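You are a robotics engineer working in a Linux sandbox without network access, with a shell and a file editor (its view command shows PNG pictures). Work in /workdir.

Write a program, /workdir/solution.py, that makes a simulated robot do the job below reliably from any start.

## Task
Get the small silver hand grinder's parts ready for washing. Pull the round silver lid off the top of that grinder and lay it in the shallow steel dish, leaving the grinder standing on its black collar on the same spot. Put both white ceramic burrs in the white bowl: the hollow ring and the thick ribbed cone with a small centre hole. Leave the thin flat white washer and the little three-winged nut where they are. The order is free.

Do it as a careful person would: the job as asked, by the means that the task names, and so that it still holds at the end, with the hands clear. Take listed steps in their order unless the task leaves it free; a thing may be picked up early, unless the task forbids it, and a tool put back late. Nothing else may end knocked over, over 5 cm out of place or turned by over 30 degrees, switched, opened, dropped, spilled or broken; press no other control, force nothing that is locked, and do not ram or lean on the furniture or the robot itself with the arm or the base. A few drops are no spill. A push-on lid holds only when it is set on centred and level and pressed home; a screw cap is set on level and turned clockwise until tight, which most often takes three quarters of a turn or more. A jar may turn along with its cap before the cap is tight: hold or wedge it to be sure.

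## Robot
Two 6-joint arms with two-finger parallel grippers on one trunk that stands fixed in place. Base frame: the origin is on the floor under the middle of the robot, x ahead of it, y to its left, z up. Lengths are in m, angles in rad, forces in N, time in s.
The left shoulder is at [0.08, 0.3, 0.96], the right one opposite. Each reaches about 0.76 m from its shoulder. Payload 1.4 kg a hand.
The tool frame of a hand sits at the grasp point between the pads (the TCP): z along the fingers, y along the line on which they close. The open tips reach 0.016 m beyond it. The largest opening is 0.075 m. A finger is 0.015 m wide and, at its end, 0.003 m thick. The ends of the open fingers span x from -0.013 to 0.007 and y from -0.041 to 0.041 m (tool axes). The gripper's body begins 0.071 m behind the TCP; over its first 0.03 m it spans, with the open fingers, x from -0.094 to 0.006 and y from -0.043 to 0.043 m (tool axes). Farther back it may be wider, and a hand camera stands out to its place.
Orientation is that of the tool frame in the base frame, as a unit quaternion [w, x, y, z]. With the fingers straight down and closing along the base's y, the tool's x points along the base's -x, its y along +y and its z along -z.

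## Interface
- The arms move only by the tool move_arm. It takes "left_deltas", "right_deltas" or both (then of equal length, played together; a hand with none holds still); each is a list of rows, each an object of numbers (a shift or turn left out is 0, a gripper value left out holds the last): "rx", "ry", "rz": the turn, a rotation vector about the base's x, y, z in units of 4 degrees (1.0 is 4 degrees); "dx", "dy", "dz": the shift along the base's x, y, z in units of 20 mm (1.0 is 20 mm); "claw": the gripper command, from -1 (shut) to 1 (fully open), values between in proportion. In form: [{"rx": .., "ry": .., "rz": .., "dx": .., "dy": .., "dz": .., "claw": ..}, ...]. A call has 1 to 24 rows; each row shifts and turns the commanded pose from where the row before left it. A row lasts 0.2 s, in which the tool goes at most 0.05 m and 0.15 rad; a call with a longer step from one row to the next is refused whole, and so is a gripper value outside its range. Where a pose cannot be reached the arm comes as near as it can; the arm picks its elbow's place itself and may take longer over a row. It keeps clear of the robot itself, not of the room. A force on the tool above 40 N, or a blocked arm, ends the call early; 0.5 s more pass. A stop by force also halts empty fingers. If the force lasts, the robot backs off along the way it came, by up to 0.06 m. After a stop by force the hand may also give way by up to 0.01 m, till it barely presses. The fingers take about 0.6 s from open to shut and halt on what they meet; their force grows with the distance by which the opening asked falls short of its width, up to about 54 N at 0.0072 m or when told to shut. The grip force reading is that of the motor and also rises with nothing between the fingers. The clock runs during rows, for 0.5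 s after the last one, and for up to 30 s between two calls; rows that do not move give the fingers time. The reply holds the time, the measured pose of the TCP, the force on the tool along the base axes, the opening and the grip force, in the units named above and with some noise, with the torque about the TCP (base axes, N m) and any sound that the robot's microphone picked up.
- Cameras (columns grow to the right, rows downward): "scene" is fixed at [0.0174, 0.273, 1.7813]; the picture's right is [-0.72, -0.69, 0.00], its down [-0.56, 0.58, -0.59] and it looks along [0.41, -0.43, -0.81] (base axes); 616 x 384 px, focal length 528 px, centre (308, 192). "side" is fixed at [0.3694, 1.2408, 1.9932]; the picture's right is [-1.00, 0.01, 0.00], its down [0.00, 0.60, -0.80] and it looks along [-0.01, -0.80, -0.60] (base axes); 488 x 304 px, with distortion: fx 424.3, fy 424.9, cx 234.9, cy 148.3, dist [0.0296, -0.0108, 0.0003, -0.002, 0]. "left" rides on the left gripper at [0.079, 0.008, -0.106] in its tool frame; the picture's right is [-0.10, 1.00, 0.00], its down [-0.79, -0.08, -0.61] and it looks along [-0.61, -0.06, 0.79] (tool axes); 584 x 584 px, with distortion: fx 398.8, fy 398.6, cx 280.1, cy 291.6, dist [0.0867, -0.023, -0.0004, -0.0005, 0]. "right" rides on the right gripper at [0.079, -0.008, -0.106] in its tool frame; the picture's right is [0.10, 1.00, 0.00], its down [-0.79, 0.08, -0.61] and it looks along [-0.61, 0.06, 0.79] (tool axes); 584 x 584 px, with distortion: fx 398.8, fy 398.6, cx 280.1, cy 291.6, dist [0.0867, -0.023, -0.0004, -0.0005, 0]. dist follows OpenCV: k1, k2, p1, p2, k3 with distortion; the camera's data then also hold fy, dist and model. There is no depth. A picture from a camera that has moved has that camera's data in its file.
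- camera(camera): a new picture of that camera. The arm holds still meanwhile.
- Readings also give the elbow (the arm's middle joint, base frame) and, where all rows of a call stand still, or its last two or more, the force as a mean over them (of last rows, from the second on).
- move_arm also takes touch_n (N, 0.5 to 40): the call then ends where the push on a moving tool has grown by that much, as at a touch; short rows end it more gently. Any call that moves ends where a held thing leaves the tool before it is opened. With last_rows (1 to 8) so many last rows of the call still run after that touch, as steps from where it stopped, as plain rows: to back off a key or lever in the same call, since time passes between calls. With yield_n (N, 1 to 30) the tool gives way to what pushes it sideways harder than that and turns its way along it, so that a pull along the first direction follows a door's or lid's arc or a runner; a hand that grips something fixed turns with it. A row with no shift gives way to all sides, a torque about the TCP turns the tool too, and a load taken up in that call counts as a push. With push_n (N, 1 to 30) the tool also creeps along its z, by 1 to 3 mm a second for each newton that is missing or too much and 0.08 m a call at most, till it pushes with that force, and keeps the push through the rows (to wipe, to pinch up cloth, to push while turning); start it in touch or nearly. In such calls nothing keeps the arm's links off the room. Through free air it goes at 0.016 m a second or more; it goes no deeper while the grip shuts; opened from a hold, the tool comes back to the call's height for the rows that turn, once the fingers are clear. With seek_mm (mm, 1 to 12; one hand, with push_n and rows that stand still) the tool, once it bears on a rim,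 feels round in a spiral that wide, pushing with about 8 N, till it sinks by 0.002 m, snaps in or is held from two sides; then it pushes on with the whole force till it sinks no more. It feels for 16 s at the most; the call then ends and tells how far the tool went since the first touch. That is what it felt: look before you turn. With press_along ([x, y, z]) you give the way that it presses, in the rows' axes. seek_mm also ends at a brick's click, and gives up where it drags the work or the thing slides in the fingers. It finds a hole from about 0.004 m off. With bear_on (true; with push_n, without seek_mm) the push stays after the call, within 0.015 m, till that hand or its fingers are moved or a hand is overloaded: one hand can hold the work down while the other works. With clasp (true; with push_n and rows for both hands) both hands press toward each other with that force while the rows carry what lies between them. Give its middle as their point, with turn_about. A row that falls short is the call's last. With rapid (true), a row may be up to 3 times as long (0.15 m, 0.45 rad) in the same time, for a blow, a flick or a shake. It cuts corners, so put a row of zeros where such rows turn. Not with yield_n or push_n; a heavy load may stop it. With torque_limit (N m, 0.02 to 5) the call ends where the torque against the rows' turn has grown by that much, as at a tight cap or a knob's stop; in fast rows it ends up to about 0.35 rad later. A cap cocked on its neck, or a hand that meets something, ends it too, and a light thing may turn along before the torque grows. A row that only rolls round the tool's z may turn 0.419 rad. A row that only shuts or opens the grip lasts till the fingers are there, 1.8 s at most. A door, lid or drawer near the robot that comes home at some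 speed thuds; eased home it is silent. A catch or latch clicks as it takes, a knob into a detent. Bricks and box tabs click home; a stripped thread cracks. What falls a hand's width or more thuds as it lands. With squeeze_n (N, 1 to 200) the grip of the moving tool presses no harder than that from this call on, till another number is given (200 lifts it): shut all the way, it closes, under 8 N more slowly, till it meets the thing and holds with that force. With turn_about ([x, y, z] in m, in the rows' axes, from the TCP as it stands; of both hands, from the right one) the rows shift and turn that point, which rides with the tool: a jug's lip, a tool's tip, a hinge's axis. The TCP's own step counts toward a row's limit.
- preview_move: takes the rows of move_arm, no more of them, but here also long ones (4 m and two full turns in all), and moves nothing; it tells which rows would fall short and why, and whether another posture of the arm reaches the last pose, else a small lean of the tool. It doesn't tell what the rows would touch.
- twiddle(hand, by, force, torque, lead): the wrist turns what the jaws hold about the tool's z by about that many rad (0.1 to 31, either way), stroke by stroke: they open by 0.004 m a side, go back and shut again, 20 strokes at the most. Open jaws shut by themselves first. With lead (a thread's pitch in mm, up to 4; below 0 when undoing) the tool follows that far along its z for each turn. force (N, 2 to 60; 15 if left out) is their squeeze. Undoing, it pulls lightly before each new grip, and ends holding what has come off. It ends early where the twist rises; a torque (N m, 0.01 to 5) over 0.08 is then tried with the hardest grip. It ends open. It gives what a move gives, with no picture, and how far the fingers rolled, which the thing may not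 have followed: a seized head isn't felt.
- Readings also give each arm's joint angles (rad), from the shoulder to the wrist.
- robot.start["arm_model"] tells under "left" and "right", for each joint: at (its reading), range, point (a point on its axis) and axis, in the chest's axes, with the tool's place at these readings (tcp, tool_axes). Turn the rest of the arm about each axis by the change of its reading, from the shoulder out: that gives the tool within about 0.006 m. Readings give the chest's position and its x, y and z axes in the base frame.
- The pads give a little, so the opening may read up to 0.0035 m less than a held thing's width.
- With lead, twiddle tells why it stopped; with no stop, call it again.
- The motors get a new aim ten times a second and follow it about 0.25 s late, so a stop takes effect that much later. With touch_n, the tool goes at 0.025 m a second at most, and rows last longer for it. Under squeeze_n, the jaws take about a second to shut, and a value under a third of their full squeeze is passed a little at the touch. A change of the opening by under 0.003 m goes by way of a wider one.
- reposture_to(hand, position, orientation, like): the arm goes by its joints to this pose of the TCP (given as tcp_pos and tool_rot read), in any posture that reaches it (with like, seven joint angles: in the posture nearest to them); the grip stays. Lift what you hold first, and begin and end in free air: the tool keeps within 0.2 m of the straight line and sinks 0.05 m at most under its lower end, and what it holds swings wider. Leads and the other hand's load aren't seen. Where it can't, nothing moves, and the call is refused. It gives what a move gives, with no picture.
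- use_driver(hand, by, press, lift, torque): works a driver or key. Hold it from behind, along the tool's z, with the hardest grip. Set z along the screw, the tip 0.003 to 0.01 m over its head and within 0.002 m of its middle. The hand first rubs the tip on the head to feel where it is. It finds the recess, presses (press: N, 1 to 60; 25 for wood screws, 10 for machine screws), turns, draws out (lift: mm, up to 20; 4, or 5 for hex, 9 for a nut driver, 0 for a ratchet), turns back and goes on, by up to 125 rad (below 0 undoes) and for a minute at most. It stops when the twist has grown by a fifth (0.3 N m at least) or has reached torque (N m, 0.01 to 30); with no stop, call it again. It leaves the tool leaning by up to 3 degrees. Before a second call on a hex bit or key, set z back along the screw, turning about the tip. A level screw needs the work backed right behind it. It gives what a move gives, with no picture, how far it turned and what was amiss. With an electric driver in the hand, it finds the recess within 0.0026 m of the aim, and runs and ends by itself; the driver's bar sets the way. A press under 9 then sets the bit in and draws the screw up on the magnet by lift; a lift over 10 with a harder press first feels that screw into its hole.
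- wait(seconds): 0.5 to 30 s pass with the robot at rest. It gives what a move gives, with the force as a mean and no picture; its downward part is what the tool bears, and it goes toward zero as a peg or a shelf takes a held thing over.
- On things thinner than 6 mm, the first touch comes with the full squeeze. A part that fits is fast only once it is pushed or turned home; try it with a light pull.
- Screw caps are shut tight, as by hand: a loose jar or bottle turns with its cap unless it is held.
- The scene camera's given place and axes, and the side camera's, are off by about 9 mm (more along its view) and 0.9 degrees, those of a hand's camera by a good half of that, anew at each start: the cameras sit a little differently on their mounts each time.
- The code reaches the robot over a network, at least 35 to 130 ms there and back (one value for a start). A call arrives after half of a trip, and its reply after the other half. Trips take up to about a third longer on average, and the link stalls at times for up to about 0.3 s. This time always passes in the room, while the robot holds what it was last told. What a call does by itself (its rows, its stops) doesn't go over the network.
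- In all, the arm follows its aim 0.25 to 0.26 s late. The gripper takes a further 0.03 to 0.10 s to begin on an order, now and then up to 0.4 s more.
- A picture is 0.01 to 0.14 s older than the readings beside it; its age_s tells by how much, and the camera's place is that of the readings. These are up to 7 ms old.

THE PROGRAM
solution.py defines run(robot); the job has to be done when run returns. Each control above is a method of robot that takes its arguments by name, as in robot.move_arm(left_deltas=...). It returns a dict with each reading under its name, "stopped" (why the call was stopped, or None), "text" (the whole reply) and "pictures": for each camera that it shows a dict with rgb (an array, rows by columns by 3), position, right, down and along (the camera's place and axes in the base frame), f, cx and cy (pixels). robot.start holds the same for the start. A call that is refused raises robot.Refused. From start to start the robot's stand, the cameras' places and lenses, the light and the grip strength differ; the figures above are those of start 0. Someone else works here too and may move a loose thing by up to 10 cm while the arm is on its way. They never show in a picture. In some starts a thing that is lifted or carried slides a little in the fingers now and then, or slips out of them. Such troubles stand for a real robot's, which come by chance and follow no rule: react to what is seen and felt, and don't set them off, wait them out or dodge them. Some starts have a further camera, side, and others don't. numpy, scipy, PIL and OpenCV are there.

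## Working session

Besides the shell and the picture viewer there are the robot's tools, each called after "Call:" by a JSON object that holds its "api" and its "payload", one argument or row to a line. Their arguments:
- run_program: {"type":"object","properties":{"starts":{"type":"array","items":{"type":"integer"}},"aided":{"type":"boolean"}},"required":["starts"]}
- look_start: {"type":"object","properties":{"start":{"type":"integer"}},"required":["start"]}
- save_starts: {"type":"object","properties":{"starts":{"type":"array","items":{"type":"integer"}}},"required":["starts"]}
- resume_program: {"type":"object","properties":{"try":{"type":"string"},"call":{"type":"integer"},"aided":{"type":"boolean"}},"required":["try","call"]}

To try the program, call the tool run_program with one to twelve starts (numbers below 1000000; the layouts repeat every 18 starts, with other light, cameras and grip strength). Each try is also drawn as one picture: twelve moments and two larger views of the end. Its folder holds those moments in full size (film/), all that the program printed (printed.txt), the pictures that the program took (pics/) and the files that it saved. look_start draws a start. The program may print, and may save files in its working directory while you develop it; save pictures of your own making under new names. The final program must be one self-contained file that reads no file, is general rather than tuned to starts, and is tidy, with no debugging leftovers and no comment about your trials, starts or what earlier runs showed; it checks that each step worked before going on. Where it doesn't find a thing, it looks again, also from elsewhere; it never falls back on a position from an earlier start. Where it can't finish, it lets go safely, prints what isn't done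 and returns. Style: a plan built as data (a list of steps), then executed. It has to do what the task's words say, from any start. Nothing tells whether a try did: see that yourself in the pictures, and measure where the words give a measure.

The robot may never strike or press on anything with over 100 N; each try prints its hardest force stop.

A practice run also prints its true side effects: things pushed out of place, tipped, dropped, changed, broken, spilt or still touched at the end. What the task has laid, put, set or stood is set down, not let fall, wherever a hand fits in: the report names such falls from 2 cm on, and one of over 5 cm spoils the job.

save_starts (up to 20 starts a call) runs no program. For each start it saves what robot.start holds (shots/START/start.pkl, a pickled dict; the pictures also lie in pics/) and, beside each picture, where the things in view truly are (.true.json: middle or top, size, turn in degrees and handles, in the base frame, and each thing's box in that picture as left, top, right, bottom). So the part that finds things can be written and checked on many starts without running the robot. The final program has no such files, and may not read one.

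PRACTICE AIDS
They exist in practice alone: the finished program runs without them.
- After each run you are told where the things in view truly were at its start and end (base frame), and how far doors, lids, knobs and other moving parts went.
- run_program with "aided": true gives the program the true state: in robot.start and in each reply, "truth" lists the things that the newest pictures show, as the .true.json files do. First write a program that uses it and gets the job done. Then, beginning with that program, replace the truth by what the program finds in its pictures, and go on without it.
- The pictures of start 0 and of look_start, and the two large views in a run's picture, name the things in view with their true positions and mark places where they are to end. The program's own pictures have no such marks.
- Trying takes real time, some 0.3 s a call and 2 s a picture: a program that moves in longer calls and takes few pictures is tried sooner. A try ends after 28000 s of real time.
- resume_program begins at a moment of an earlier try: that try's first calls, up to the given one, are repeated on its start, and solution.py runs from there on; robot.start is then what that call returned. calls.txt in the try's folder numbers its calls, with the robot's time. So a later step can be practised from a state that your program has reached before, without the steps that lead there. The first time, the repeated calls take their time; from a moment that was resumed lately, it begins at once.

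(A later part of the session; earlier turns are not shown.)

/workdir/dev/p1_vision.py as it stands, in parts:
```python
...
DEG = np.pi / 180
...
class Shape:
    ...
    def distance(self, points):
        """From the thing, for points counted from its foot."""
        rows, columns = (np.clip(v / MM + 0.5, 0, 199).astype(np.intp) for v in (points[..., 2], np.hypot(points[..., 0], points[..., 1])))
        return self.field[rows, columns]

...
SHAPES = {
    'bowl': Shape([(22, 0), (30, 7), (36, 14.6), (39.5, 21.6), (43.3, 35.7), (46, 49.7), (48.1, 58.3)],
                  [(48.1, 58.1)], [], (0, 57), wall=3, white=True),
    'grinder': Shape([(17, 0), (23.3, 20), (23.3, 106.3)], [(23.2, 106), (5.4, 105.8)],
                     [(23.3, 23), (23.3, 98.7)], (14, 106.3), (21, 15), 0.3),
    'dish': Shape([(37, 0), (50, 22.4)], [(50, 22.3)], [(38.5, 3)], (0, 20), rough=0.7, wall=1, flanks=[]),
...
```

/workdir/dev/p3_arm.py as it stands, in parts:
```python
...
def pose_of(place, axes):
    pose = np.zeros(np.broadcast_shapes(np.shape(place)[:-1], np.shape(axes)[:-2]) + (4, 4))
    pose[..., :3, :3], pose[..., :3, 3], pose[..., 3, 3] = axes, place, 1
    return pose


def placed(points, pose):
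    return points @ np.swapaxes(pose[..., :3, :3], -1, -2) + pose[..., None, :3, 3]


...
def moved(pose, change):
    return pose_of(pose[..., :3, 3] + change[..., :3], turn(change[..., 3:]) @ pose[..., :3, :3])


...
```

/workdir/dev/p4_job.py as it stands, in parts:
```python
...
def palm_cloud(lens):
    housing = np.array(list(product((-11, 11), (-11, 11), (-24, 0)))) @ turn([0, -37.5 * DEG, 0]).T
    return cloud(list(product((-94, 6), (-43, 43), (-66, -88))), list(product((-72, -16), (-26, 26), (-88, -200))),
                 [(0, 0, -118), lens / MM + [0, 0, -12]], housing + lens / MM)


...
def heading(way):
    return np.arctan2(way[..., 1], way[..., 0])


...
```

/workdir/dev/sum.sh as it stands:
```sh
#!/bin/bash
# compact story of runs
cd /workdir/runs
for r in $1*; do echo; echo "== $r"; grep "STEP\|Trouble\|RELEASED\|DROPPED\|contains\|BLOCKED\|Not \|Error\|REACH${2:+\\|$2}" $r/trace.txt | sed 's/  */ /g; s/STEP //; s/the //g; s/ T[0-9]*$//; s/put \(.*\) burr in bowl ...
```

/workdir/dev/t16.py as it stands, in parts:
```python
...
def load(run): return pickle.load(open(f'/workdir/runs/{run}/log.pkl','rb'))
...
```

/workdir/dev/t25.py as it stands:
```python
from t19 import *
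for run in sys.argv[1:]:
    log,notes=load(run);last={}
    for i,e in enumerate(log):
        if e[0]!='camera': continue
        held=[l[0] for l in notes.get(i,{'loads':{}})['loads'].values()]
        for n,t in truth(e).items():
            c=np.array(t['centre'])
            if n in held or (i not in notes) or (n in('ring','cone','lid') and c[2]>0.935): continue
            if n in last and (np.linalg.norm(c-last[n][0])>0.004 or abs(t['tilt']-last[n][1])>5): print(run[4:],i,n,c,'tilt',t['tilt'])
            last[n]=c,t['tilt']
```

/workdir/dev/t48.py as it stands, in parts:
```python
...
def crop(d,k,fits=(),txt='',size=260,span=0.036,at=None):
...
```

```bash
cd /workdir/dev; ./sum.sh 040 'mark' 62 | sed 's/ *[0-9]* find things|//; s/[0-9]* contains [a-z]*| *//g; s/bring grinder back/back/; s/stand grinder on its spot/stand/; s/lay lid in dish/lay/; s/hold grinder/hold/; s/pull lid off/pull/'; python3 t25.py 040_start46 040_start52 040_start54 2>&1 | cut -c1-200 | head -40
```

```text
== 040_start44
 14 RING| 34 mark 0.53| 34 CONE| 58 mark 1.15| 58 hold| 67 pull|111 lay|122 mark 1.7|122 back|138 stand|151 RELEASED 0 [-0. 1.1 -0. -0.2 0.2 0.2] jump [ 0.5 -0.9 1.1 |
== 040_start45
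 14 RING| 37 mark 0.38| 37 CONE| 63 mark 1.19| 63 hold| 77 pull|105 Trouble: lid is not to be seen on grinder.|109 pull lid off|140 lay|149 mark 1.69|149 back|170 stand|177 RELEASED 0 [-0.1 -0.4 -0.1 0.1 0.3 -0.3] jump [-0. -0.8 1.|
== 040_start46
 14 RING| 42 mark 0.51| 42 CONE| 64 mark 1.24| 64 hold| 79 pull|134 lay|145 mark 1.88|145 back|146 REACH( 5: joint 4 at its end ; short by 0.01 m and 0.0 rad|165 stand|172 RELEASED 0 [-1.1 1. -0. 0.2 0.2 -0. ] jump [ 2.2 -0.1 0.1 |
== 040_start47
 14 RING| 38 mark 0.38| 38 CONE| 66 mark 1.2| 66 hold| 87 pull|138 lay|142 REACH( 9: arm would meet other arm; short by 0.008 m and 0|152 REACH( 6: arm would meet other arm; short by 0.007 m and 0|154 mark 1.7|154 back|173 stand|183 RELEASED 0 [-0.7 0.9 0. -0.3 -0.1 0.3] jump [ 1.6 -0.4 0.5|
== 040_start48
 14 RING| 40 mark 0.47| 40 CONE| 72 mark 0.46| 72 hold| 83 pull|134 lay|143 mark 1.66|143 back|160 stand|167 RELEASED 0 [ 1.5 -0.6 0.1 -0.3 -0.3 -0. ] jump [ 1. 0.5 -0|
== 040_start49
 14 RING| 39 mark 0.41| 39 CONE| 67 mark 1.12| 67 hold| 87 pull|137 lay|146 mark 1.74|146 back|178 stand|196 RELEASED 1 [-0.5 0.6 -0.1 0.1 -0.1 -0. ] jump [ 1.5 -0.5 0|
== 040_start50
 14 RING| 41 mark 0.48| 41 CONE| 73 mark 1.19| 73 hold| 89 pull|142 lay|156 mark 1.78|156 back|180 stand|189 RELEASED 0 [-1.1 0.3 -0. -0.3 -0.1 0. ] jump [ 1.4 -0.4 0.|
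== 040_start51
 14 RING| 33 mark 0.45| 33 CONE| 57 mark 1.06| 57 hold| 75 pull|125 lay|134 mark 1.74|134 back|156 stand|164 RELEASED 0 [ 1. 1.4 -0.2 -0. -0.1 0.3] jump [ 1.7 0.1 1.6 |
== 040_start52
 14 RING| 40 mark 0.51| 40 CONE| 70 mark 1.24| 70 hold| 81 Trouble: left hand does not come to rest at grinder.| 85 hold grinder| 95 Trouble: left hand does not come to rest at grinder.| 99 hold grinder|114 pull|179 lay|188 mark 1.75|188 back|201 stand|220 RELEASED 1 [ 1.1 -2.3 -0.2 -0. -0.2 0.1] jump [-0.2 -1.1 1|
== 040_start53
 14 RING| 44 mark 0.46| 44 CONE| 65 mark 1.01| 65 hold| 79 pull|131 lay|140 mark 1.83|140 back|156 stand|169 RELEASED 1 [ 0.5 -0.2 0. -0.1 -0.2 0. ] jump [-0.2 -0.9 1.|
== 040_start54
 14 RING| 33 mark 0.46| 33 CONE| 54 mark 1.39| 54 hold| 70 pull|108 lay|119 mark 1.48|119 back|128 stand|137 RELEASED 0 [ 0.5 2.6 0.4 -0.1 -0. 0.2] jump [ 1.3 -2.2 2.8|
== 040_start55
 14 RING| 36 mark 0.28| 36 CONE| 60 mark 1.21| 60 hold| 70 pull|124 lay|133 mark 1.64|133 back|149 stand|164 RELEASED 1 [ 1.6 0.6 -0.4 0.4 0. 0.2] jump [ 1.5 -0.9 1.6 |
start46 42 ring [0.479 0.03  0.914] tilt 0
start46 64 cone [0.48  0.03  0.915] tilt 0
start46 140 cone [0.481 0.038 0.915] tilt 0
start46 140 bowl [0.481 0.039 0.929] tilt 0
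start46 140 ring [0.48  0.039 0.914] tilt 0
start52 19 ring [0.49  0.145 0.907] tilt 0
start52 40 ring [0.482 0.03  0.914] tilt 0
start52 70 cone [0.482 0.03  0.915] tilt 0
start54 33 ring [0.43  0.03  0.914] tilt 0
start54 54 cone [0.431 0.029 0.915] tilt 0
start54 139 grinder [ 0.53  -0.066  0.961] tilt 0
```

```bash
cd /workdir/runs/040_start52; sed -n '/ 70 STEP hold/,/114 STEP/p' trace.txt | cut -c1-190 | head -70
```

```text
 70 STEP hold the grinder T141
 70   pull plan 73 [ 0.529 -0.09   0.9  ] yaws -75 -95 [75. 55.] reach 0.029 slack [47. 32.] 32 room [24. 17.] 16 inland 0.164 6
 70   goal grinder [ 0.576 -0.06   0.958] yaw -75 pitch 65
 70    travel left 0.002 0.02 0.04
 71    move l 1.8 1.2 0.2 0.6 -0.1 0.5 F [0.  1.2 2.3] w 0.0457
 73 look l 1.4 0.6 -12.3 2.0 2.4 -0.5 | grin 0.88/1 (-1 1) dish 0.42/2 (-0 -0) t65
 73   pull plan 74 [ 0.409 -0.089  0.9  ] yaws -10 -85 [90. 55.] reach 0.026 slack [60. 56.] 56 room [22. 21.] 21 inland 0.044 24
 73   goal grinder [ 0.57  -0.068  0.958] yaw -10 pitch 65
 73    travel left 0.002 0.04 0.037
 74    move l -1.2 -3.1 3.3 -0.3 -0.1 -0.2 F [-0.1 -0.5  2.2] w 0.0746
 75 look l 7.3 7.2 -16.8 3.8 1.7 -1.1 | grin 0.88/2 (-1 1) bowl 0.41/1 (-1 1) t75
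 75   pull plan 72 [ 0.529 -0.089  0.9  ] yaws -75 -95 [75. 55.] reach 0.03 slack [48. 34.] 33 room [23. 17.] 15 inland 0.164 6
 75   goal grinder [ 0.577 -0.06   0.958] yaw -75 pitch 65
 75    travel left 0.002 0.04 0.037
 76    move l 0.1 1.4 -2.7 0.1 0.1 0.4 F [-2.7  1.  -0.5] w 0.0746
 77 look l -0.0 11.3 -9.2 2.3 1.5 -3.0 | grin 0.57/3 (-1 0) bowl 0.42/3 (-1 1) t83
 77   pull plan 75 [ 0.409 -0.09   0.9  ] yaws -10 -85 [90. 55.] reach 0.026 slack [52. 60.] 52 room [23. 22.] 22 inland 0.044 23
 77   goal grinder [ 0.57  -0.068  0.958] yaw -10 pitch 65
 77    travel left 0.002 0.04 0.037
 78    move l -1.7 -2.6 3.9 -0.3 -0.0 -0.1 F [ 0.5 -0.2  1.7] w 0.0746
 79 look l 8.2 9.7 -15.9 4.0 2.3 -3.2 | grin 0.86/2 (-1 -0) wash 0.78/1 (-6 -7) t91
 79   pull plan 69 [ 0.519 -0.09   0.9  ] yaws -75 -100 [75. 55.] reach 0.035 slack [52. 34.] 34 room [24. 16.] 16 inland 0.154 7
 79   goal grinder [ 0.576 -0.061  0.958] yaw -75 pitch 65
 79    travel left 0.002 0.04 0.037
 80    move l 2.9 1.6 2.6 0.1 -0.2 0.6 F [ 0.7 -0.8  1. ] w 0.0746
 81 look l 2.2 -0.2 -12.9 2.2 2.5 -1.1 | grin 0.89/2 (-1 -0) bowl 0.40/1 (-0 0) t101
 81   pull plan 74 [ 0.409 -0.09   0.9  ] yaws -10 -85 [90. 55.] reach 0.025 slack [60. 57.] 54 room [23. 22.] 22 inland 0.044 24
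 81 Trouble: the left hand does not come to rest at the grinder.
 82    travel left 0.002 0.0 0.045
 83    move l -0.1 -1.9 3.3 -0.4 -0.3 -0.4 F [-0.1 -0.9 -0.8] w 0.0746
 85 look l -1.4 5.5 -2.6 1.1 3.5 -1.3 | dish 0.72/1 (-1 -1) wash 0.70/1 bowl 0.68/3 (-0 0) grin 0.59/2 (-1 -0) t109
 85 STEP hold the grinder T220
 85   pull plan 74 [ 0.409 -0.09   0.9  ] yaws -10 -85 [90. 55.] reach 0.025 slack [59. 59.] 58 room [22. 22.] 22 inland 0.044 24
 85   goal grinder [ 0.57  -0.069  0.958] yaw -10 pitch 65
 85    travel left 0.002 0.0 0.037
 86    move l 0.4 0.2 -0.4 -0.1 0.3 0.0 F [-6.7  8.2 -1.4] w 0.0746
 87 look l 8.8 7.1 -15.8 3.7 2.6 -1.7 | grin 0.84/3 (-1 -1) bowl 0.45/0 (-0 -0) t116
 87   pull plan 72 [ 0.519 -0.091  0.9  ] yaws -75 -100 [75. 55.] reach 0.034 slack [51. 30.] 30 room [23. 17.] 15 inland 0.154 7
 87   goal grinder [ 0.576 -0.062  0.958] yaw -75 pitch 65
 87    travel left 0.002 0.06 0.036
 88    move l -0.2 0.7 -1.0 0.6 0.1 0.6 F [ 1.  -1.1  2.4] w 0.0746
 89 look l 2.1 -0.0 -13.2 1.6 2.4 -1.3 | grin 0.90/2 (-1 -1) bowl 0.35/1 (-0 -0) t125
 89   pull plan 76 [ 0.409 -0.081  0.9  ] yaws -10 -90 [90. 55.] reach 0.027 slack [59. 50.] 50 room [22. 16.] 16 inland 0.044 25
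 89   goal grinder [ 0.569 -0.069  0.958] yaw -10 pitch 65
 89    travel left 0.002 0.04 0.037
 90    move l -1.5 -2.2 3.2 -0.6 -0.1 -0.4 F [-0.9  0.5  1.3] w 0.0746
 91 look l 7.0 6.3 -16.6 3.9 1.7 -1.1 | grin 0.83/2 (-2 -1) bowl 0.37/1 (-0 -0) t133
 91   pull plan 74 [ 0.528 -0.091  0.9  ] yaws -75 -95 [75. 55.] reach 0.027 slack [48. 34.] 34 room [23. 16.] 15 inland 0.163 6
 91   goal grinder [ 0.576 -0.062  0.958] yaw -75 pitch 65
 91    travel left 0.002 0.04 0.037
 92    move l 2.1 2.5 -1.0 0.4 -0.1 0.6 F [ 1.9 -1.1  3.1] w 0.0746
 93 look l -0.0 10.5 -8.2 2.7 1.1 -3.6 | grin 0.50/4 (-1 -1) bowl 0.42/3 (-0 -0) t140
 93   pull plan 76 [ 0.409 -0.091  0.9  ] yaws -10 -85 [85. 55.] reach 0.034 slack [51. 60.] 51 room [22. 22.] 22 inland 0.044 24
 93   goal grinder [ 0.569 -0.07   0.958] yaw -10 pitch 65
 93    travel left 0.002 0.04 0.037
 94    move l -3.0 -3.3 2.6 -0.5 -0.0 -0.5 F [ 0.7 -0.9  1.5] w 0.0746
 95 look l 7.5 6.2 -16.1 4.1 2.4 -2.3 | grin 0.86/2 (-2 -2) wash 0.84/2 (-7 -6) bowl 0.33/1 (-0 -1) t146
 95   pull plan 70 [ 0.518 -0.092  0.9  ] yaws -75 -100 [75. 55.] reach 0.033 slack [51. 32.] 32 room [23. 17.] 16 inland 0.153 7
 95 Trouble: the left hand does not come to rest at the grinder.
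 96    travel left 0.002 0.0 0.034
 97    move l 1.9 0.8 0.2 0.1 -0.2 0.5 F [-2.9 -0.3 -2.9] w 0.0746
 99 look l 0.6 3.1 -3.2 1.4 2.8 -1.9 | dish 0.72/2 (-3 -2) bowl 0.66/3 (0 -1) wash 0.62/2 t153
 99 STEP hold the grinder T289
 99   pull plan 76 [ 0.408 -0.093  0.9  ] yaws -10 -85 [85. 55.] reach 0.033 slack [58. 59.] 58 room [22. 22.] 22 inland 0.043 24
 99   goal grinder [ 0.569 -0.071  0.958] yaw -10 pitch 65
 99    travel left 0.002 0.0 0.037
100    move l 0.1 -2.5 4.9 -0.3 -0.0 -0.0 F [-0.5  0.9 -0.1] w 0.0746
101 look l 8.1 5.2 -16.2 4.2 2.3 -2.0 | grin 0.86/3 (-2 -3) wash 0.55/12 (3 -8) bowl 0.43/5 (0 -1) t159
101   pull plan 71 [ 0.518 -0.093  0.9  ] yaws -75 -100 [75. 55.] reach 0.032 slack [52. 32.] 32 room [22. 17.] 15 inland 0.153 7
101   goal grinder [ 0.576 -0.064  0.958] yaw -75 pitch 65
```

```bash
cd /workdir/runs/040_start46; sed -n '/ 64 STEP hold/,/165 STEP/p' trace.txt | grep -v "settle\|  move" | cut -c1-190 | head -60
```

```text
 64 STEP hold the grinder T128
 64   pull plan 82 [ 0.411 -0.08   0.9  ] yaws -10 -90 [85. 55.] reach 0.024 slack [56. 50.] 50 room [23. 16.] 16 inland 0.046 24
 64   goal grinder [ 0.571 -0.069  0.958] yaw -10 pitch 65
 64    travel left 0.002 0.02 0.037
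 67 look l 6.2 0.7 -4.5 0.6 0.6 -0.8 | grin 0.90/1 (0 -1) cup 0.58/1 (267 266) bowl 0.39/1 (1 -1) wash 0.43/1 (3 0) t59
 67   pull plan 81 [ 0.41  -0.191  0.9  ] yaws -10 -105 [65. 55.] reach 0.032 slack [57. 43.] 43 room [23. 23.] 22 inland 0.044 27
 69 look l 5.1 -0.4 -4.4 0.7 1.2 -0.1 | grin 0.92/1 (0 0) wash 0.88/2 (-10 2) cup 0.63/11 (269 267) t70
 78 look l 7.1 0.8 -5.3 0.6 1.0 -1.3 | grin 0.94/3 (0 -1) wash 0.88/1 (-5 -2) cup 0.53/5 (269 265) t71
 79   grasp grinder 0.0461
 79   home error [ 0.8  0.  -0.2  0.4  0.   0. ] lead [ 0.4  0.3  6.   0.2 -0.4  0.3]
 79 STEP pull the lid off T169
 83    held 0.92 1 in hand [ 1.5  2.5 -1.   0.2  0.6 -0.4] foot [-4.1  1.  10.8] tilt [ 0.84 -0.29] ([0.578, -0.069, 0.971], 1)
 90    held 0.84 1 in hand [ 1.4  2.5 -0.9  0.2  0.5 -0.3] foot [-52.4 -29.3   9.2] tilt [-0.01 -0.08] ([0.528, -0.1, 0.969], 1)
 92    held 0.85 1 in hand [ 1.4  2.6 -0.9  0.2  0.5 -0.3] foot [-98.5 -28.4  12.1] tilt [-0.16 -0.14] ([0.48, -0.101, 0.972], 1)
 94    held 0.90 1 in hand [ 1.4  2.5 -0.9  0.2  0.5 -0.3] foot [-141.9  -49.4    8.7] tilt [ 0.05 -0.21] ([0.436, -0.122, 0.969], 1)
 99    held 0.83 1 in hand [ 1.5  2.6 -1.   0.1  0.5 -0.3] foot [-159.3  -89.3   11.8] tilt [-0.24  0.13] ([0.415, -0.163, 0.973], 1)
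104    held 0.91 1 in hand [ 1.4  2.6 -0.8  0.2  0.5 -0.3] foot [-170.3 -119.3   10.6] tilt [ 0.11 -0.09] ([0.402, -0.193, 0.973], 1)
106    held 0.91 1 in hand [ 1.4  2.6 -0.9  0.1  0.5 -0.3] foot [-167.5 -121.7   11. ] tilt [-0.59  0.29] ([0.404, -0.195, 0.973], 1)
106    pull room 5.9
106    travel right 0.002 0.0 0.054
109    neck 0.77
110    lid miss [-30.8  -0.9  13. ] tilt [-3.5 -0.1] error [ 3.8  7.4 -3.4  0.8 -0.  -3.4]
112    neck 0.89
113    lid miss [-20.3  -1.5  17.3] tilt [-3.7  0. ] error [ 4.5  5.1 -2.7  0.9  0.  -3.4]
122    neck 0.88
123    lid miss [-0.8 -0.7  0.4] tilt [-3.7  0.1] error [ 4.8  4.1 -2.5  1.   0.1 -3.5]
124   grasp lid 0.0452
126   pull 0.1 [-1.   0.   0.5 -0.1  0.4 -0.1] [-0.8 -0.1  0.7  0.1  0.4 -0. ] [-2.8  1.2 -3.8] [-4.1  2.1 -1.8] 0.0452 False
128   pull 9.6 [-0.8 -0.8  0.9 -0.3  0.3 -0.1] [ 0.9  0.1 10.6 -0.4 -0.2  0. ] [-0.7  0.9 -2.1] [ 0.2 -0.2 -0.6] 0.0452 True
130   pull 16.2 [-0.6 -0.5  0.4 -0.3 -0.1 -0.2] [ 1.   0.  16.7 -0.2 -0.2 -0. ] [ 0.3 -0.4 -1.5] [ 1.4  0.4 -0.7] 0.0452 False
134 STEP lay the lid in the dish T236
134   goal dish [ 0.516 -0.191  0.94 ] yaw 14 pitch 14
134    travel right 0.002 0.02 0.015
136    slid lid 0.65 -1.6
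136 look r 0.1 -0.1 -0.1 0.8 -0.1 -3.4 | dish 0.44/0 (0 -2) bowl 0.41/0 (1 -1) t78
140    slid lid 0.79 -0.5
140 look r 1.8 -1.9 -0.8 0.8 -0.1 -3.1 | dish 0.93/0 (1 -1) t82
143    travel right 0.003 0.0 0.003
145 look r 1.8 -1.0 -0.7 0.9 -0.1 -3.1 | dish 0.93/0 (1 -1) t83
145    contains lid
145    mark 1.88
145 STEP bring the grinder back T264
146   REACH ['right hand out of reach, approached as far as the arm can: row 5 (row 5: joint 4 at its end (1 is at the shoulder); short by 0.01 m and 0.0 rad)']
146    travel right 0.009 0.0 0.001
149 look r 1.2 -0.3 -6.0 1.3 -0.3 -2.3 | dish 0.68/2 (1 -1) bowl 0.46/1 (-1 -10) t85
151    held 0.87 1 in hand [ 1.3  3.  -1.1  0.   0.7  0. ] foot [-168.9 -119.     8.1] tilt [-0.14 -0.48] ([0.405, -0.192, 0.969], 1)
153    held 0.84 1 in hand [ 1.3  3.  -1.  -0.   0.6  0.1] foot [-172.8  -99.5    7.6] tilt [-0.06  0.18] ([0.403, -0.173, 0.968], 1)
155    held 0.80 1 in hand [ 1.3  3.  -1.1 -0.1  0.7  0.2] foot [-140.7  -49.8   12.1] tilt [-0.01 -0.01] ([0.436, -0.125, 0.973], 1)
159    held 0.80 1 in hand [ 1.3  3.1 -1.  -0.1  0.7  0.2] foot [-110.5  -30.7   12.7] tilt [-0.24  0.07] ([0.469, -0.103, 0.974], 1)
161    held 0.78 1 in hand [ 1.4  3.1 -1.1 -0.   0.8  0.1] foot [-58.4 -30.6  11.8] tilt [-0.27  0.36] ([0.52, -0.104, 0.972], 1)
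163    held 0.87 1 in hand [ 1.5  3.1 -1.3 -0.1  1.   0.2] foot [ -9.5 -11.3  10.1] tilt [0.39 0.12] ([0.569, -0.085, 0.97], 0)
165    held 0.84 1 in hand [ 1.5  3.  -1.2 -0.1  0.9  0.1] foot [-1.3 -0.6 10.6] tilt [-0.06  0.08] ([0.578, -0.074, 0.971], 0)
165 STEP stand the grinder on its spot T294
```

```bash
cd /workdir/runs; for r in 02[8]_* 030_* 039_* 040_*; do echo -n "$r: "; grep " look " $r/trace.txt | head -2 | grep -o "cup [0-9./*]* \(([-0-9 ]*)\)\?" | tr '\n' ' '; echo -n " later false: "; grep " look " $r/trace.txt | grep -o "cup [0-9./*]* ([-0-9 ]*)" | awk '{gsub(/[()]/,""); if ($3*$3+$4*$4>900) n++} END{printf "%d  goals:", n}'; grep "  goal" $r/trace.txt | awk '{printf " %s", substr($3,1,1)}'; echo; done | cut -c1-140; head -5 040_start46/trace.txt | cut -c1-250; grep " look " 040_start46/trace.txt | head -3 | cut -c1-250
```

```text
028_start26: cup 0.83/4* (3 0)  later false: 0  goals: r r b c b g g d d
028_start27: cup 0.89/1* (-12 -4) cup 0.75/3 (-15 -2)  later false: 0  goals: r b c b g g d
028_start28: cup 0.58/3* (267 272)  later false: 21  goals: r r b c b g g d
028_start29: cup 0.78/4 (3 -2) cup 0.71/3 (3 -2)  later false: 0  goals: r r b c b g g d
028_start30: cup 0.77/6* (-3 1)  later false: 1  goals: r r r b c b g g g g
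028_start31: cup 0.78/2 (-0 -1) cup 0.73/4 (-0 -1)  later false: 0  goals: r r b c b g g d
028_start32: cup 0.82/4* (1 4) cup 0.74/4 (2 4)  later false: 0  goals: r b c b g g d
028_start33: cup 0.78/2 (2 -3) cup 0.76/4 (0 -2)  later false: 0  goals: r b c c b g g d d
028_start34: cup 0.73/2 (-4 -3) cup 0.82/2 (-3 -2)  later false: 1  goals: r b c b g g g g g g d
028_start35: cup 0.78/1* (-1 1) cup 0.69/1 (-1 1)  later false: 1  goals: r b c b g g d
028_start36: cup 0.65/2* (6 9)  later false: 1  goals: r r b c b g g d
028_start37: cup 0.74/1 (-8 -2) cup 0.72/1 (-9 -2)  later false: 0  goals: r b c b g g g d
030_start27: cup 0.87/1* (-13 -4) cup 0.74/2 (-15 -4)  later false: 0  goals: r b c b g g g g g g d
030_start30: cup 0.80/6* (-1 -0)  later false: 2  goals: r b c b g g d
030_start32: cup 0.70/4* (6 2) cup 0.74/5 (6 3)  later false: 3  goals: r b c b g g g g d
030_start33: cup 0.71/2 (2 -3) cup 0.77/4 (0 -3)  later false: 0  goals: r b c c b g g d
030_start36: cup 0.67/2* (5 7)  later false: 2  goals: r b c b b g g d d d
030_start38: cup 0.77/1* (3 3) cup 0.77/2 (1 4)  later false: 0  goals: r b c b g g d
030_start39: cup 0.82/9* (-2 -2)  later false: 1  goals: r r b c b g g d d
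030_start40: cup 0.73/3 (0 4) cup 0.69/2 (1 3)  later false: 0  goals: r r r b c b g g d
030_start41: cup 0.76/2* (0 -1)  later false: 0  goals: r b c b g g d
030_start42: cup 0.87/4* (-5 -1)  later false: 0  goals: r b c b g g d
039_start27: cup 0.81/1* (-13 -3) cup 0.81/7 (-11 -3)  later false: 0  goals: r b c b g d
039_start33: cup 0.79/2 (1 -3) cup 0.74/6 (-0 -3)  later false: 0  goals: r r b c b g d
039_start36: cup 0.75/5* (8 6)  later false: 0  goals: r b c c b g d
039_start43: cup 0.74/2 (-2 -2) cup 0.69/2 (-3 -2)  later false: 0  goals: r b c b g d
040_start44: cup 0.73/5* (3 1)  later false: 2  goals: r b c b g d d
040_start45: cup 0.65/3 (-15 -4) cup 0.76/7 (-14 -3)  later false: 0  goals: r b c b g d
040_start46: cup 0.57/3* (269 270)  later false: 9  goals: r b c b g d
040_start47: cup 0.75/1 (-2 -1) cup 0.67/1 (-3 -1)  later false: 3  goals: r b c b g d
040_start48: cup 0.78/3* (-5 2)  later false: 1  goals: r b c b g d
040_start49: cup 0.79/0 (-2 -3) cup 0.74/5 (-4 -2)  later false: 0  goals: r b c b g d
040_start50: cup 0.74/3* (3 4) cup 0.76/3 (2 4)  later false: 3  goals: r b c b g g d d
040_start51: cup 0.78/0 (1 -2) cup 0.72/3 (-2 -1)  later false: 0  goals: r b c b g d
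040_start52:  later false: 0  goals: r r b c b g g g g g g g g g g g g g g d
040_start53: cup 0.81/2* (-0 1) cup 0.77/3 (1 0)  later false: 0  goals: r r b c b g d
040_start54: cup 0.84/8* (8 6)  later false: 4  goals: r b c b g d d
040_start55: cup 0.81/2 (-5 -5) cup 0.76/3 (-7 -4)  later false: 0  goals: r b c b g d
  0 STEP find the things T0
  1    move l 0.1 0.7 -0.2 -0.6 -0.3 -0.2 F [-3.2  1.8 -3.3] w 0.0751
  6    move l 1.3 1.2 0.6 -0.1 -0.2 0.0 F [ 2.5 -0.6  0.3] w 0.0751
  7    move r -0.3 0.9 0.5 -0.0 -0.0 0.1 F [-3.7 -2.  -3.8] w 0.0751
 12    move r 1.2 -0.2 2.3 0.3 -0.9 0.0 F [ 0.5  1.1 -1.3] w 0.0751
 14 look r 2.8 0.3 0.1 1.2 0.4 -2.0 | dish 0.76/1 (3 -2) cone 0.86/0 (3 1) ring 0.91/0* (2 2) bowl 0.68/2 (2 -3) grin 0.67/0* (2 -1) wash 0.64/0* cup 0.57/3* (269 270) t17
 14 look r 4.3 0.3 0.5 0.7 -0.2 -2.7 | dish 0.85/1 (4 0) cone 0.86/1 (1 1) ring 0.78/1 (1 2) bowl 0.66/2 (1 -1) t21
 17 look l 1.8 1.1 -1.8 -0.3 1.1 -0.3 | wash 0.86/1 (1 2) ring 0.84/1 (0 -0) grin 0.71/0 (1 -0) cone 0.54/0 (1 -0) bowl 0.38/3 (1 -2) t24
```

View /workdir/runs/040_start46/film.png

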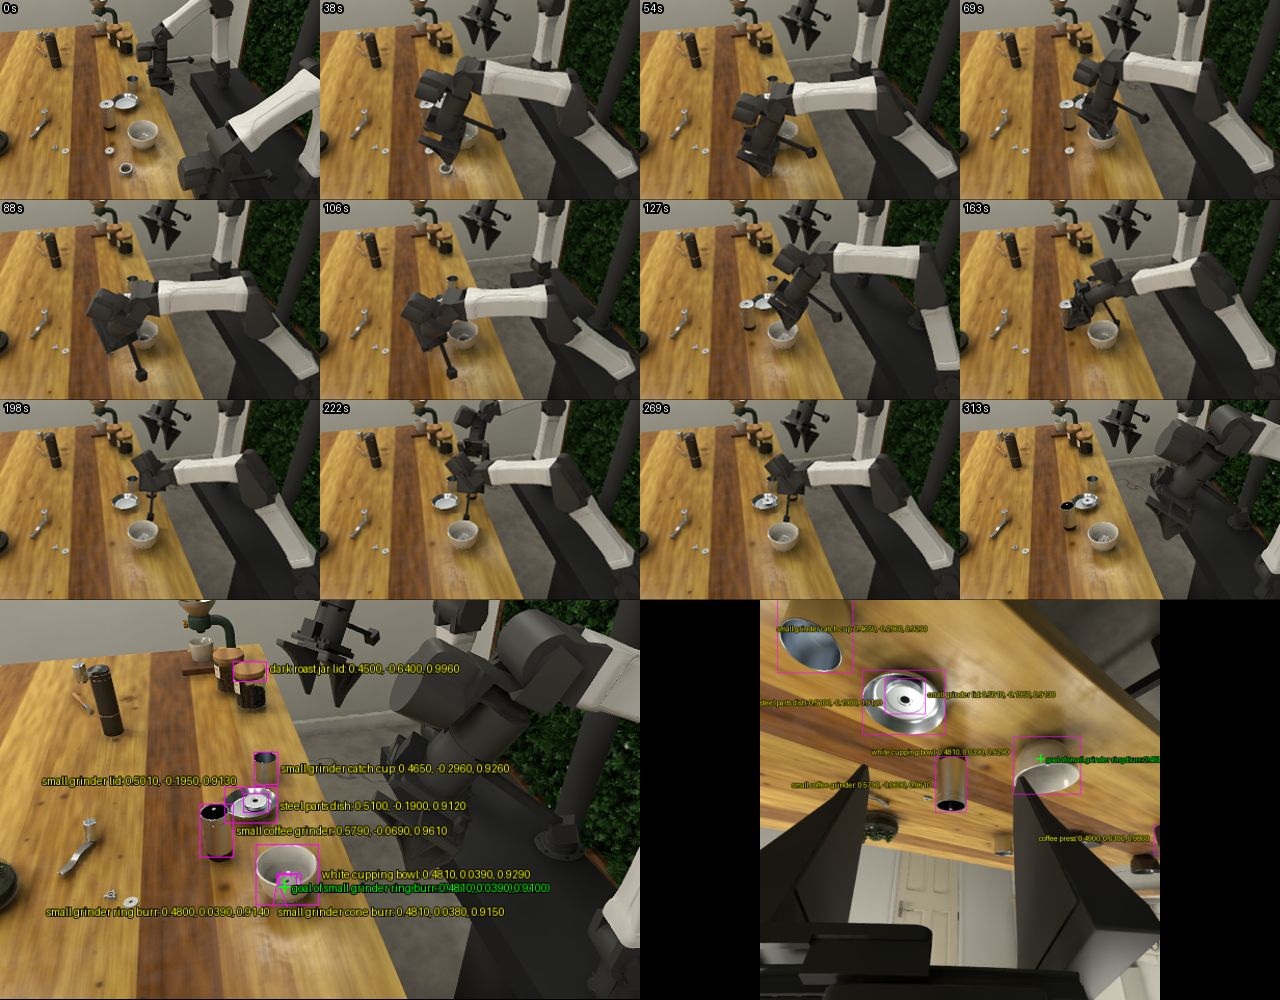

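```bash
cd /workdir/dev; grep -n camera ../runs/040_start46/calls.txt | head -7 | cut -c1-60; python3 - <<'E'
import pickle, numpy as np
from PIL import Image
ims=[]
for r in ('040_start46','040_start52'):
    L=pickle.load(open(f'/workdir/runs/{r}/log.pkl','rb'))
    row=[L[0][2]['pictures']['right']['rgb']]+[x[2]['pictures']['right']['rgb'] for x in L[1:15] if x[0]=='camera' and x[1]['camera']=='right'][1:]
    ims.append(np.hstack(row))
im=Image.fromarray(np.vstack(ims)); im=im.resize((1200,800)); im.save('z.png')
E
```

```text
3:3 3.8 s camera
5:5 5.0 s camera
9:9 11.2 s camera
11:11 12.5 s camera
13:13 15.2 s camera
14:14 15.3 s camera
17:17 38.6 s camera
```

View /workdir/dev/z.png

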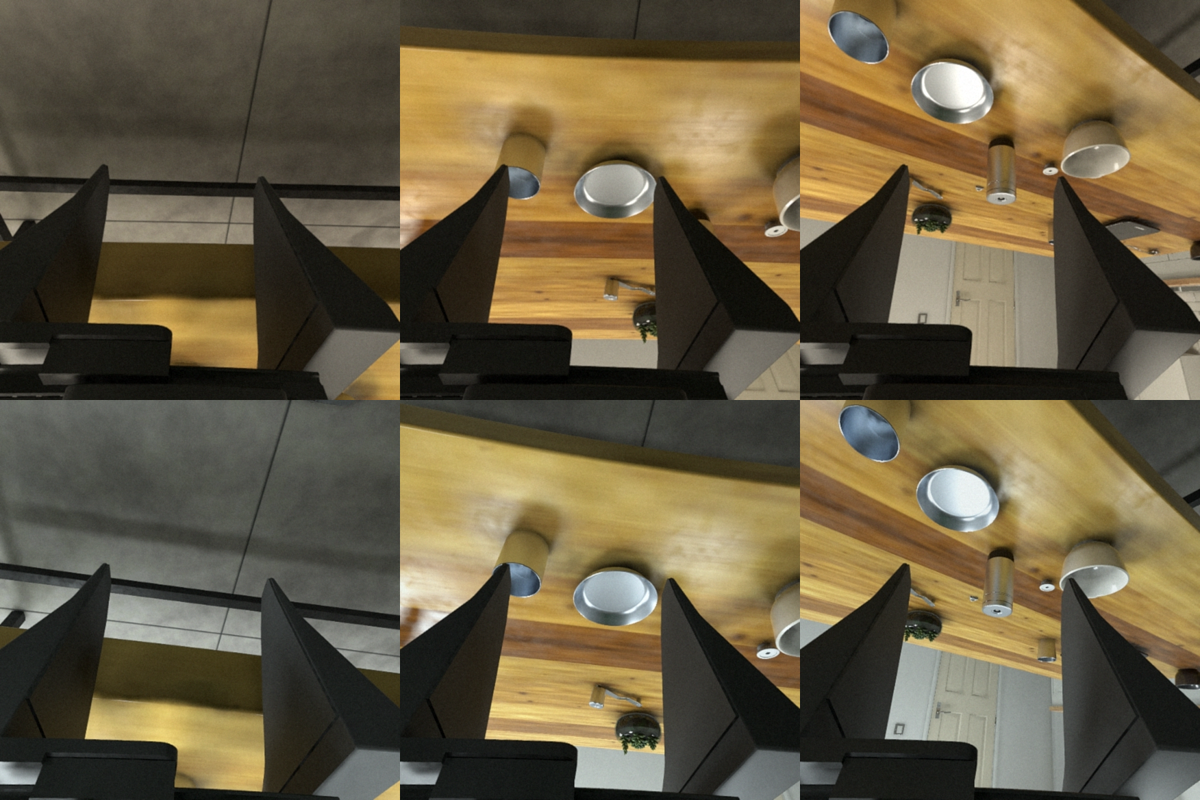

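```bash
cd /workdir/runs; for r in 028_* 030_* 039_* 040_*; do grep " look " $r/trace.txt | grep -o "\(^ *[0-9]* look .\)\|\(cup\|bowl\|dish\|grin\) [0-9./*]* ([-0-9 ]*)" | awk -v r=$r '{gsub(/[()]/,"")} $2=="look"{c=$1;next} {if ($3*$3+$4*$4>625) s=s" "c":"$1" "$2"("$3","$4")"} END{if(s) print r, substr(s,1,170)}'; done; cd ../dev; cat > t60.py <<'E'
import sys,pickle,numpy as np
sys.path.insert(0,'/workdir/dev')
from p4_job import *
run=sys.argv[1]; a,b=map(int,sys.argv[2:4])
L=pickle.load(open(f'/workdir/runs/{run}/log.pkl','rb')); N=pickle.load(open(f'/workdir/runs/{run}/notes.pkl','rb'))
n=[x for x in N if x['i']<=a+1 and x['arm']=='left'][-1]
palm=palm_cloud(n['told'][0]); print('told',n['told'][0],'mount',n['mount'][0],'bowl',n['things']['bowl'])
for i in range(a,b):
    name,kw,r=L[i]
    t=[x['centre'] for x in r.get('truth',[]) if 'bowl' in x['name']]
    if 'left_tcp_pos' not in r: print(i,t); continue
    w,x,y,z=r['left_tool_rot']; p=moved(pose_of(r['left_tcp_pos'],Rotation.from_quat([x,y,z,w]).as_matrix()),n['error'])
    P=placed(palm,p); d=SHAPES['bowl'].distance(P-n['things']['bowl']); k=d.argmin()
    print(i,np.round(p[:3,3],3),'yaw',round(heading(p[:3,2])/DEG),'pitch',round(np.arccos(-p[2,2])/DEG),'room',round(d[k]*1e3),'at',np.round(palm[k]*1e3),np.round(P[k],3),r['left_wrist_force'],len(kw.get('left_deltas',[])))
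E
python3 t60.py 040_start46 77 107
```

```text
028_start26  88:dish 0.85/1*(21,-17) 90:dish 0.78/3(22,-16) 95:dish 0.72/2(21,-17) 97:dish 0.75/4(22,-18) 102:bowl 0.63/3*(9,28)
028_start28  14:cup 0.58/3*(267,272) 22:cup 0.35/4(264,268) 24:cup 0.45/7(263,267) 44:cup 0.59/18(266,267) 49:cup 0.90/48(267,266) 57:cup 0.54/17(267,266) 65:cup 0.33/1(267,267) 68:c
028_start30  73:cup 0.78/15*(53,-30)
028_start32  169:dish 0.83/7*(13,-24)
028_start33  119:dish 0.61/5*(44,3) 124:dish 0.90/6*(40,-37)
028_start34  95:cup 0.87/27*(-50,-42) 99:dish 0.79/3*(9,-32)
028_start35  90:cup 0.80/30*(-46,-40) 138:dish 0.81/14*(49,21) 153:dish 0.67/18*(93,23) 163:dish 0.89/13(81,24)
028_start36  124:cup 0.86/4*(21,39)
030_start27  17:grin 0.73/3*(17,-26)
030_start30  42:cup 0.75/9*(59,-1) 45:cup 0.85/30(58,5)
030_start32  40:cup 0.78/11*(64,-15) 43:cup 0.65/2(62,-23) 118:grin 0.70/1*(-3,-28) 120:grin 0.71/1(-3,-27) 122:grin 0.75/1(-3,-26) 192:cup 0.85/3(64,-19) 192:dish 0.78/2*(52,-8) 192
030_start36  75:cup 0.65/12*(11,31) 77:cup 0.54/6(13,41) 178:dish 0.88/12*(33,22)
030_start39  84:dish 0.85/2*(-8,-49) 87:dish 0.92/2(-10,-54) 148:cup 0.65/4*(30,-11)
039_start36  60:grin 0.60/2*(-9,24)
040_start44  40:cup 0.71/2*(41,1) 113:cup 0.63/16(45,35)
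040_start46  14:cup 0.57/3*(269,270) 45:cup 0.56/16(266,267) 49:cup 0.80/32(267,267) 57:cup 0.41/6(266,268) 67:cup 0.58/1(267,266) 69:cup 0.63/11(269,267) 78:cup 0.53/5(269,265) 174:
040_start47  47:cup 0.72/19*(60,37) 69:cup 0.62/21(65,78) 185:cup 0.53/16(73,80)
040_start48  46:cup 0.81/17*(51,-20)
040_start50  47:cup 0.72/8*(39,15) 144:cup 0.64/10(39,26) 194:cup 0.84/2(34,22) 194:dish 0.67/1*(25,16)
040_start52  109:dish 0.81/1*(1,26)
040_start54  57:cup 0.67/7*(38,-43) 59:cup 0.81/7(27,-19) 69:cup 0.99/5(27,-24) 69:dish 0.73/24*(7,49) 139:cup 0.83/8*(46,11)
told [ 0.08055086  0.0075914  -0.10460129] mount [ 0.08177157  0.00524233 -0.10931197] bowl [0.48076841 0.02883302 0.90002773]
77 [ 0.573 -0.067  0.955] yaw -11 pitch 65 room 18 at [  72.   19. -111.] [ 0.448 -0.023  0.938] [-1.6, 1.9, -2.3] 0
78 [[0.48, 0.03, 0.929]]
79 [ 0.573 -0.068  0.956] yaw -11 pitch 65 room 19 at [  72.   19. -111.] [ 0.448 -0.025  0.937] [0.0, 0.1, 0.6] 1
80 [ 0.569 -0.067  0.958] yaw -11 pitch 63 room 18 at [  72.   19. -111.] [ 0.444 -0.022  0.944] [-2.1, 2.9, -3.1] 3
81 [ 0.569 -0.067  0.961] yaw -11 pitch 64 room 17 at [  72.   19. -111.] [ 0.444 -0.023  0.947] [-4.0, 4.6, -3.3] 2
82 [ 0.571 -0.069  0.967] yaw -10 pitch 64 room 19 at [  72.   19. -111.] [ 0.445 -0.026  0.95 ] [-0.7, 1.4, -1.6] 3
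83 [[0.48, 0.03, 0.929]]
84 [ 0.525 -0.097  0.957] yaw -20 pitch 65 room 28 at [  6.  43. -66.] [ 0.482 -0.035  0.981] [8.1, -7.6, 0.1] 13
85 [ 0.523 -0.098  0.957] yaw -20 pitch 65 room 29 at [  6.  43. -66.] [ 0.48  -0.036  0.981] [4.2, -4.3, -1.0] 2
86 [ 0.522 -0.098  0.957] yaw -20 pitch 65 room 29 at [  6.  43. -66.] [ 0.479 -0.036  0.981] [4.4, -3.7, -1.4] 2
87 [ 0.521 -0.097  0.958] yaw -20 pitch 64 room 29 at [  6.  43. -66.] [ 0.479 -0.035  0.982] [1.1, 0.2, -2.5] 2
88 [ 0.521 -0.097  0.962] yaw -20 pitch 65 room 31 at [  6.  43. -66.] [ 0.478 -0.035  0.985] [3.1, -1.9, -4.9] 3
89 [ 0.522 -0.098  0.965] yaw -20 pitch 65 room 34 at [  6.  43. -66.] [ 0.479 -0.036  0.988] [2.6, -3.2, -3.4] 2
90 [[0.48, 0.03, 0.929]]
91 [ 0.476 -0.096  0.968] yaw -25 pitch 65 room 42 at [  6.  43. -66.] [ 0.438 -0.031  0.991] [3.1, -4.9, -2.1] 11
92 [[0.48, 0.03, 0.929]]
93 [ 0.435 -0.115  0.965] yaw -51 pitch 65 room 48 at [  6.  43. -66.] [ 0.429 -0.04   0.988] [2.7, -2.7, -1.4] 16
94 [[0.48, 0.03, 0.929]]
95 [ 0.423 -0.154  0.973] yaw -75 pitch 66 room 38 at [  86.   19. -130.] [ 0.402 -0.     0.948] [-6.0, 4.9, -3.7] 16
96 [ 0.422 -0.154  0.973] yaw -75 pitch 66 room 37 at [  86.   19. -130.] [ 0.403 -0.     0.948] [1.0, -2.0, 0.3] 2
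97 [ 0.42  -0.153  0.969] yaw -75 pitch 66 room 38 at [  86.   19. -130.] [0.401 0.001 0.945] [-3.9, 3.1, -1.4] 2
98 [ 0.42  -0.153  0.968] yaw -75 pitch 65 room 39 at [  86.   19. -130.] [0.401 0.002 0.944] [-0.8, -0.1, -1.6] 2
99 [[0.48, 0.03, 0.929]]
100 [ 0.415 -0.186  0.973] yaw -99 pitch 66 room 23 at [  86.   19. -130.] [ 0.462 -0.037  0.949] [-5.9, 3.6, -2.0] 16
101 [ 0.415 -0.184  0.972] yaw -100 pitch 65 room 22 at [  86.   19. -130.] [ 0.462 -0.036  0.948] [0.7, -1.2, 0.1] 3
102 [ 0.413 -0.183  0.97 ] yaw -101 pitch 65 room 21 at [  86.   19. -130.] [ 0.462 -0.036  0.946] [-2.7, 2.9, -2.2] 2
103 [ 0.412 -0.183  0.967] yaw -101 pitch 65 room 22 at [  86.   19. -130.] [ 0.461 -0.035  0.943] [-0.1, -1.1, 0.3] 2
104 [[0.48, 0.03, 0.929]]
105 [ 0.415 -0.185  0.967] yaw -105 pitch 65 room 24 at [  86.   -2. -130.] [ 0.457 -0.036  0.943] [-2.8, 2.6, -1.4] 4
106 [[0.48, 0.03, 0.929]]
```

```bash
cd /workdir/dev; python3 - <<'E'
import pickle,numpy as np
L=pickle.load(open('/workdir/runs/040_start46/log.pkl','rb'))
for i in range(131,151):
    n,kw,r=L[i]
    t=[x['centre'] for x in r.get('truth',[]) if 'bowl' in x['name'] or x['name'].endswith('small coffee grinder')]
    print(i,n[:4],list(kw)[0][:1],r.get('left_tcp_pos'),r.get('left_wrist_force'),r.get('right_tcp_pos'),r.get('right_wrist_force'),t)
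E
python3 - <<'E'
from PIL import Image
import glob
f=sorted(glob.glob('/workdir/runs/040_start46/film/*'))
print([x.split('/')[-1] for x in f])
ims=[Image.open(x) for x in f]
print(ims[0].size)
w,h=ims[0].size
c=[im.crop((int(w*.25),int(h*.05),int(w*.8),int(h*.85))) for im in ims[8:11]]
W,H=c[0].size
o=Image.new('RGB',(3*W,H))
for k,x in enumerate(c): o.paste(x,(k*W,0))
o.resize((1400,int(1400*H/3/W))).save('/workdir/dev/z.png')
E
```

```text
131 wait s [0.4078, -0.1861, 0.9725] [-0.2, 0.4, -0.7] [0.404, -0.2027, 1.0456] [-0.1, 0.7, -1.1] [[0.404, -0.195, 0.974], [0.48, 0.03, 0.929]]
132 move r [0.4078, -0.1861, 0.9724] [0.1, 0.4, -0.9] [0.4027, -0.2034, 1.054] [-3.5, 1.4, -2.3] [[0.404, -0.195, 0.974], [0.48, 0.03, 0.929]]
133 move r [0.4078, -0.1861, 0.9724] [0.6, -0.2, -0.7] [0.3797, -0.2466, 1.0841] [-3.2, 3.4, -3.1] [[0.404, -0.195, 0.974], [0.48, 0.03, 0.929]]
134 move l [0.4088, -0.1855, 0.9718] [-1.2, 1.0, -1.6] [0.3798, -0.2466, 1.0842] [-2.0, 2.5, -3.2] [[0.405, -0.195, 0.973], [0.48, 0.03, 0.929]]
135 move r [0.4089, -0.1854, 0.9716] [-0.9, 1.2, 0.1] [0.3878, -0.2229, 1.0541] [-4.0, -2.5, -3.1] [[0.405, -0.195, 0.973], [0.48, 0.03, 0.929]]
136 came c None None None None [[0.405, -0.195, 0.973], [0.48, 0.03, 0.929]]
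137 move r [0.4087, -0.1806, 0.9617] [-3.1, 2.1, -2.2] [0.5075, -0.1956, 0.9793] [-2.8, -1.7, 0.0] [[0.406, -0.189, 0.962], [0.481, 0.039, 0.929]]
138 move r [0.4088, -0.1807, 0.9618] [-3.9, 2.7, -2.5] [0.5083, -0.1931, 0.9693] [-2.8, -0.4, -1.4] [[0.406, -0.189, 0.962], [0.481, 0.039, 0.929]]
139 move r [0.4088, -0.1807, 0.9619] [-3.2, 2.4, -2.3] [0.5099, -0.1922, 0.9658] [-5.5, -2.5, -2.9] [[0.406, -0.189, 0.963], [0.481, 0.039, 0.929]]
140 came c None None None None [[0.406, -0.189, 0.963], [0.481, 0.039, 0.929]]
141 move r [0.4089, -0.1809, 0.9622] [-3.0, 1.2, -1.9] [0.5128, -0.1901, 0.9446] [4.3, -0.4, 6.5] [[0.406, -0.19, 0.963], [0.481, 0.039, 0.929]]
142 move r [0.4091, -0.181, 0.9622] [-3.2, 1.4, -2.0] [0.5128, -0.1896, 0.9383] [-0.9, -0.5, 1.2] [[0.406, -0.19, 0.963], [0.481, 0.039, 0.929]]
143 move r [0.4014, -0.1853, 0.9645] [-3.0, 2.0, -1.9] [0.4821, -0.1959, 1.005] [5.9, 2.0, -0.3] [[0.397, -0.195, 0.966], [0.481, 0.039, 0.929]]
144 move r [0.404, -0.1835, 0.9645] [-2.2, 1.1, -2.5] [0.501, -0.1912, 1.0169] [-8.5, -2.7, -4.8] [[0.399, -0.193, 0.966], [0.481, 0.039, 0.929]]
145 came c None None None None [[0.399, -0.193, 0.966], [0.481, 0.039, 0.929]]
146 move r [0.4042, -0.1835, 0.9647] [-2.5, 1.5, -1.7] [0.4856, -0.1958, 1.0478] [-5.2, -1.0, -3.5] [[0.4, -0.193, 0.966], [0.481, 0.039, 0.929]]
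147 move r [0.4064, -0.1834, 0.9665] [-2.4, 1.8, -1.7] [0.3604, -0.2281, 1.114] [0.5, 1.7, 0.2] [[0.403, -0.192, 0.968], [0.481, 0.039, 0.929]]
148 move r [0.4065, -0.1834, 0.9666] [-3.1, 2.9, -2.3] [0.3595, -0.2277, 1.1131] [0.6, 0.8, 0.0] [[0.403, -0.192, 0.968], [0.481, 0.039, 0.929]]
149 came c None None None None [[0.403, -0.192, 0.968], [0.481, 0.039, 0.929]]
150 move l [0.4065, -0.1845, 0.9692] [5.9, -4.7, -1.1] [0.3595, -0.2277, 1.1131] [0.3, 0.5, 0.4] [[0.405, -0.192, 0.969], [0.481, 0.039, 0.929]]
['00_0s.png', '01_38s.png', '02_54s.png', '03_69s.png', '04_88s.png', '05_106s.png', '06_127s.png', '07_163s.png', '08_198s.png', '09_222s.png', '10_269s.png', '11_313s.png']
(640, 400)
```

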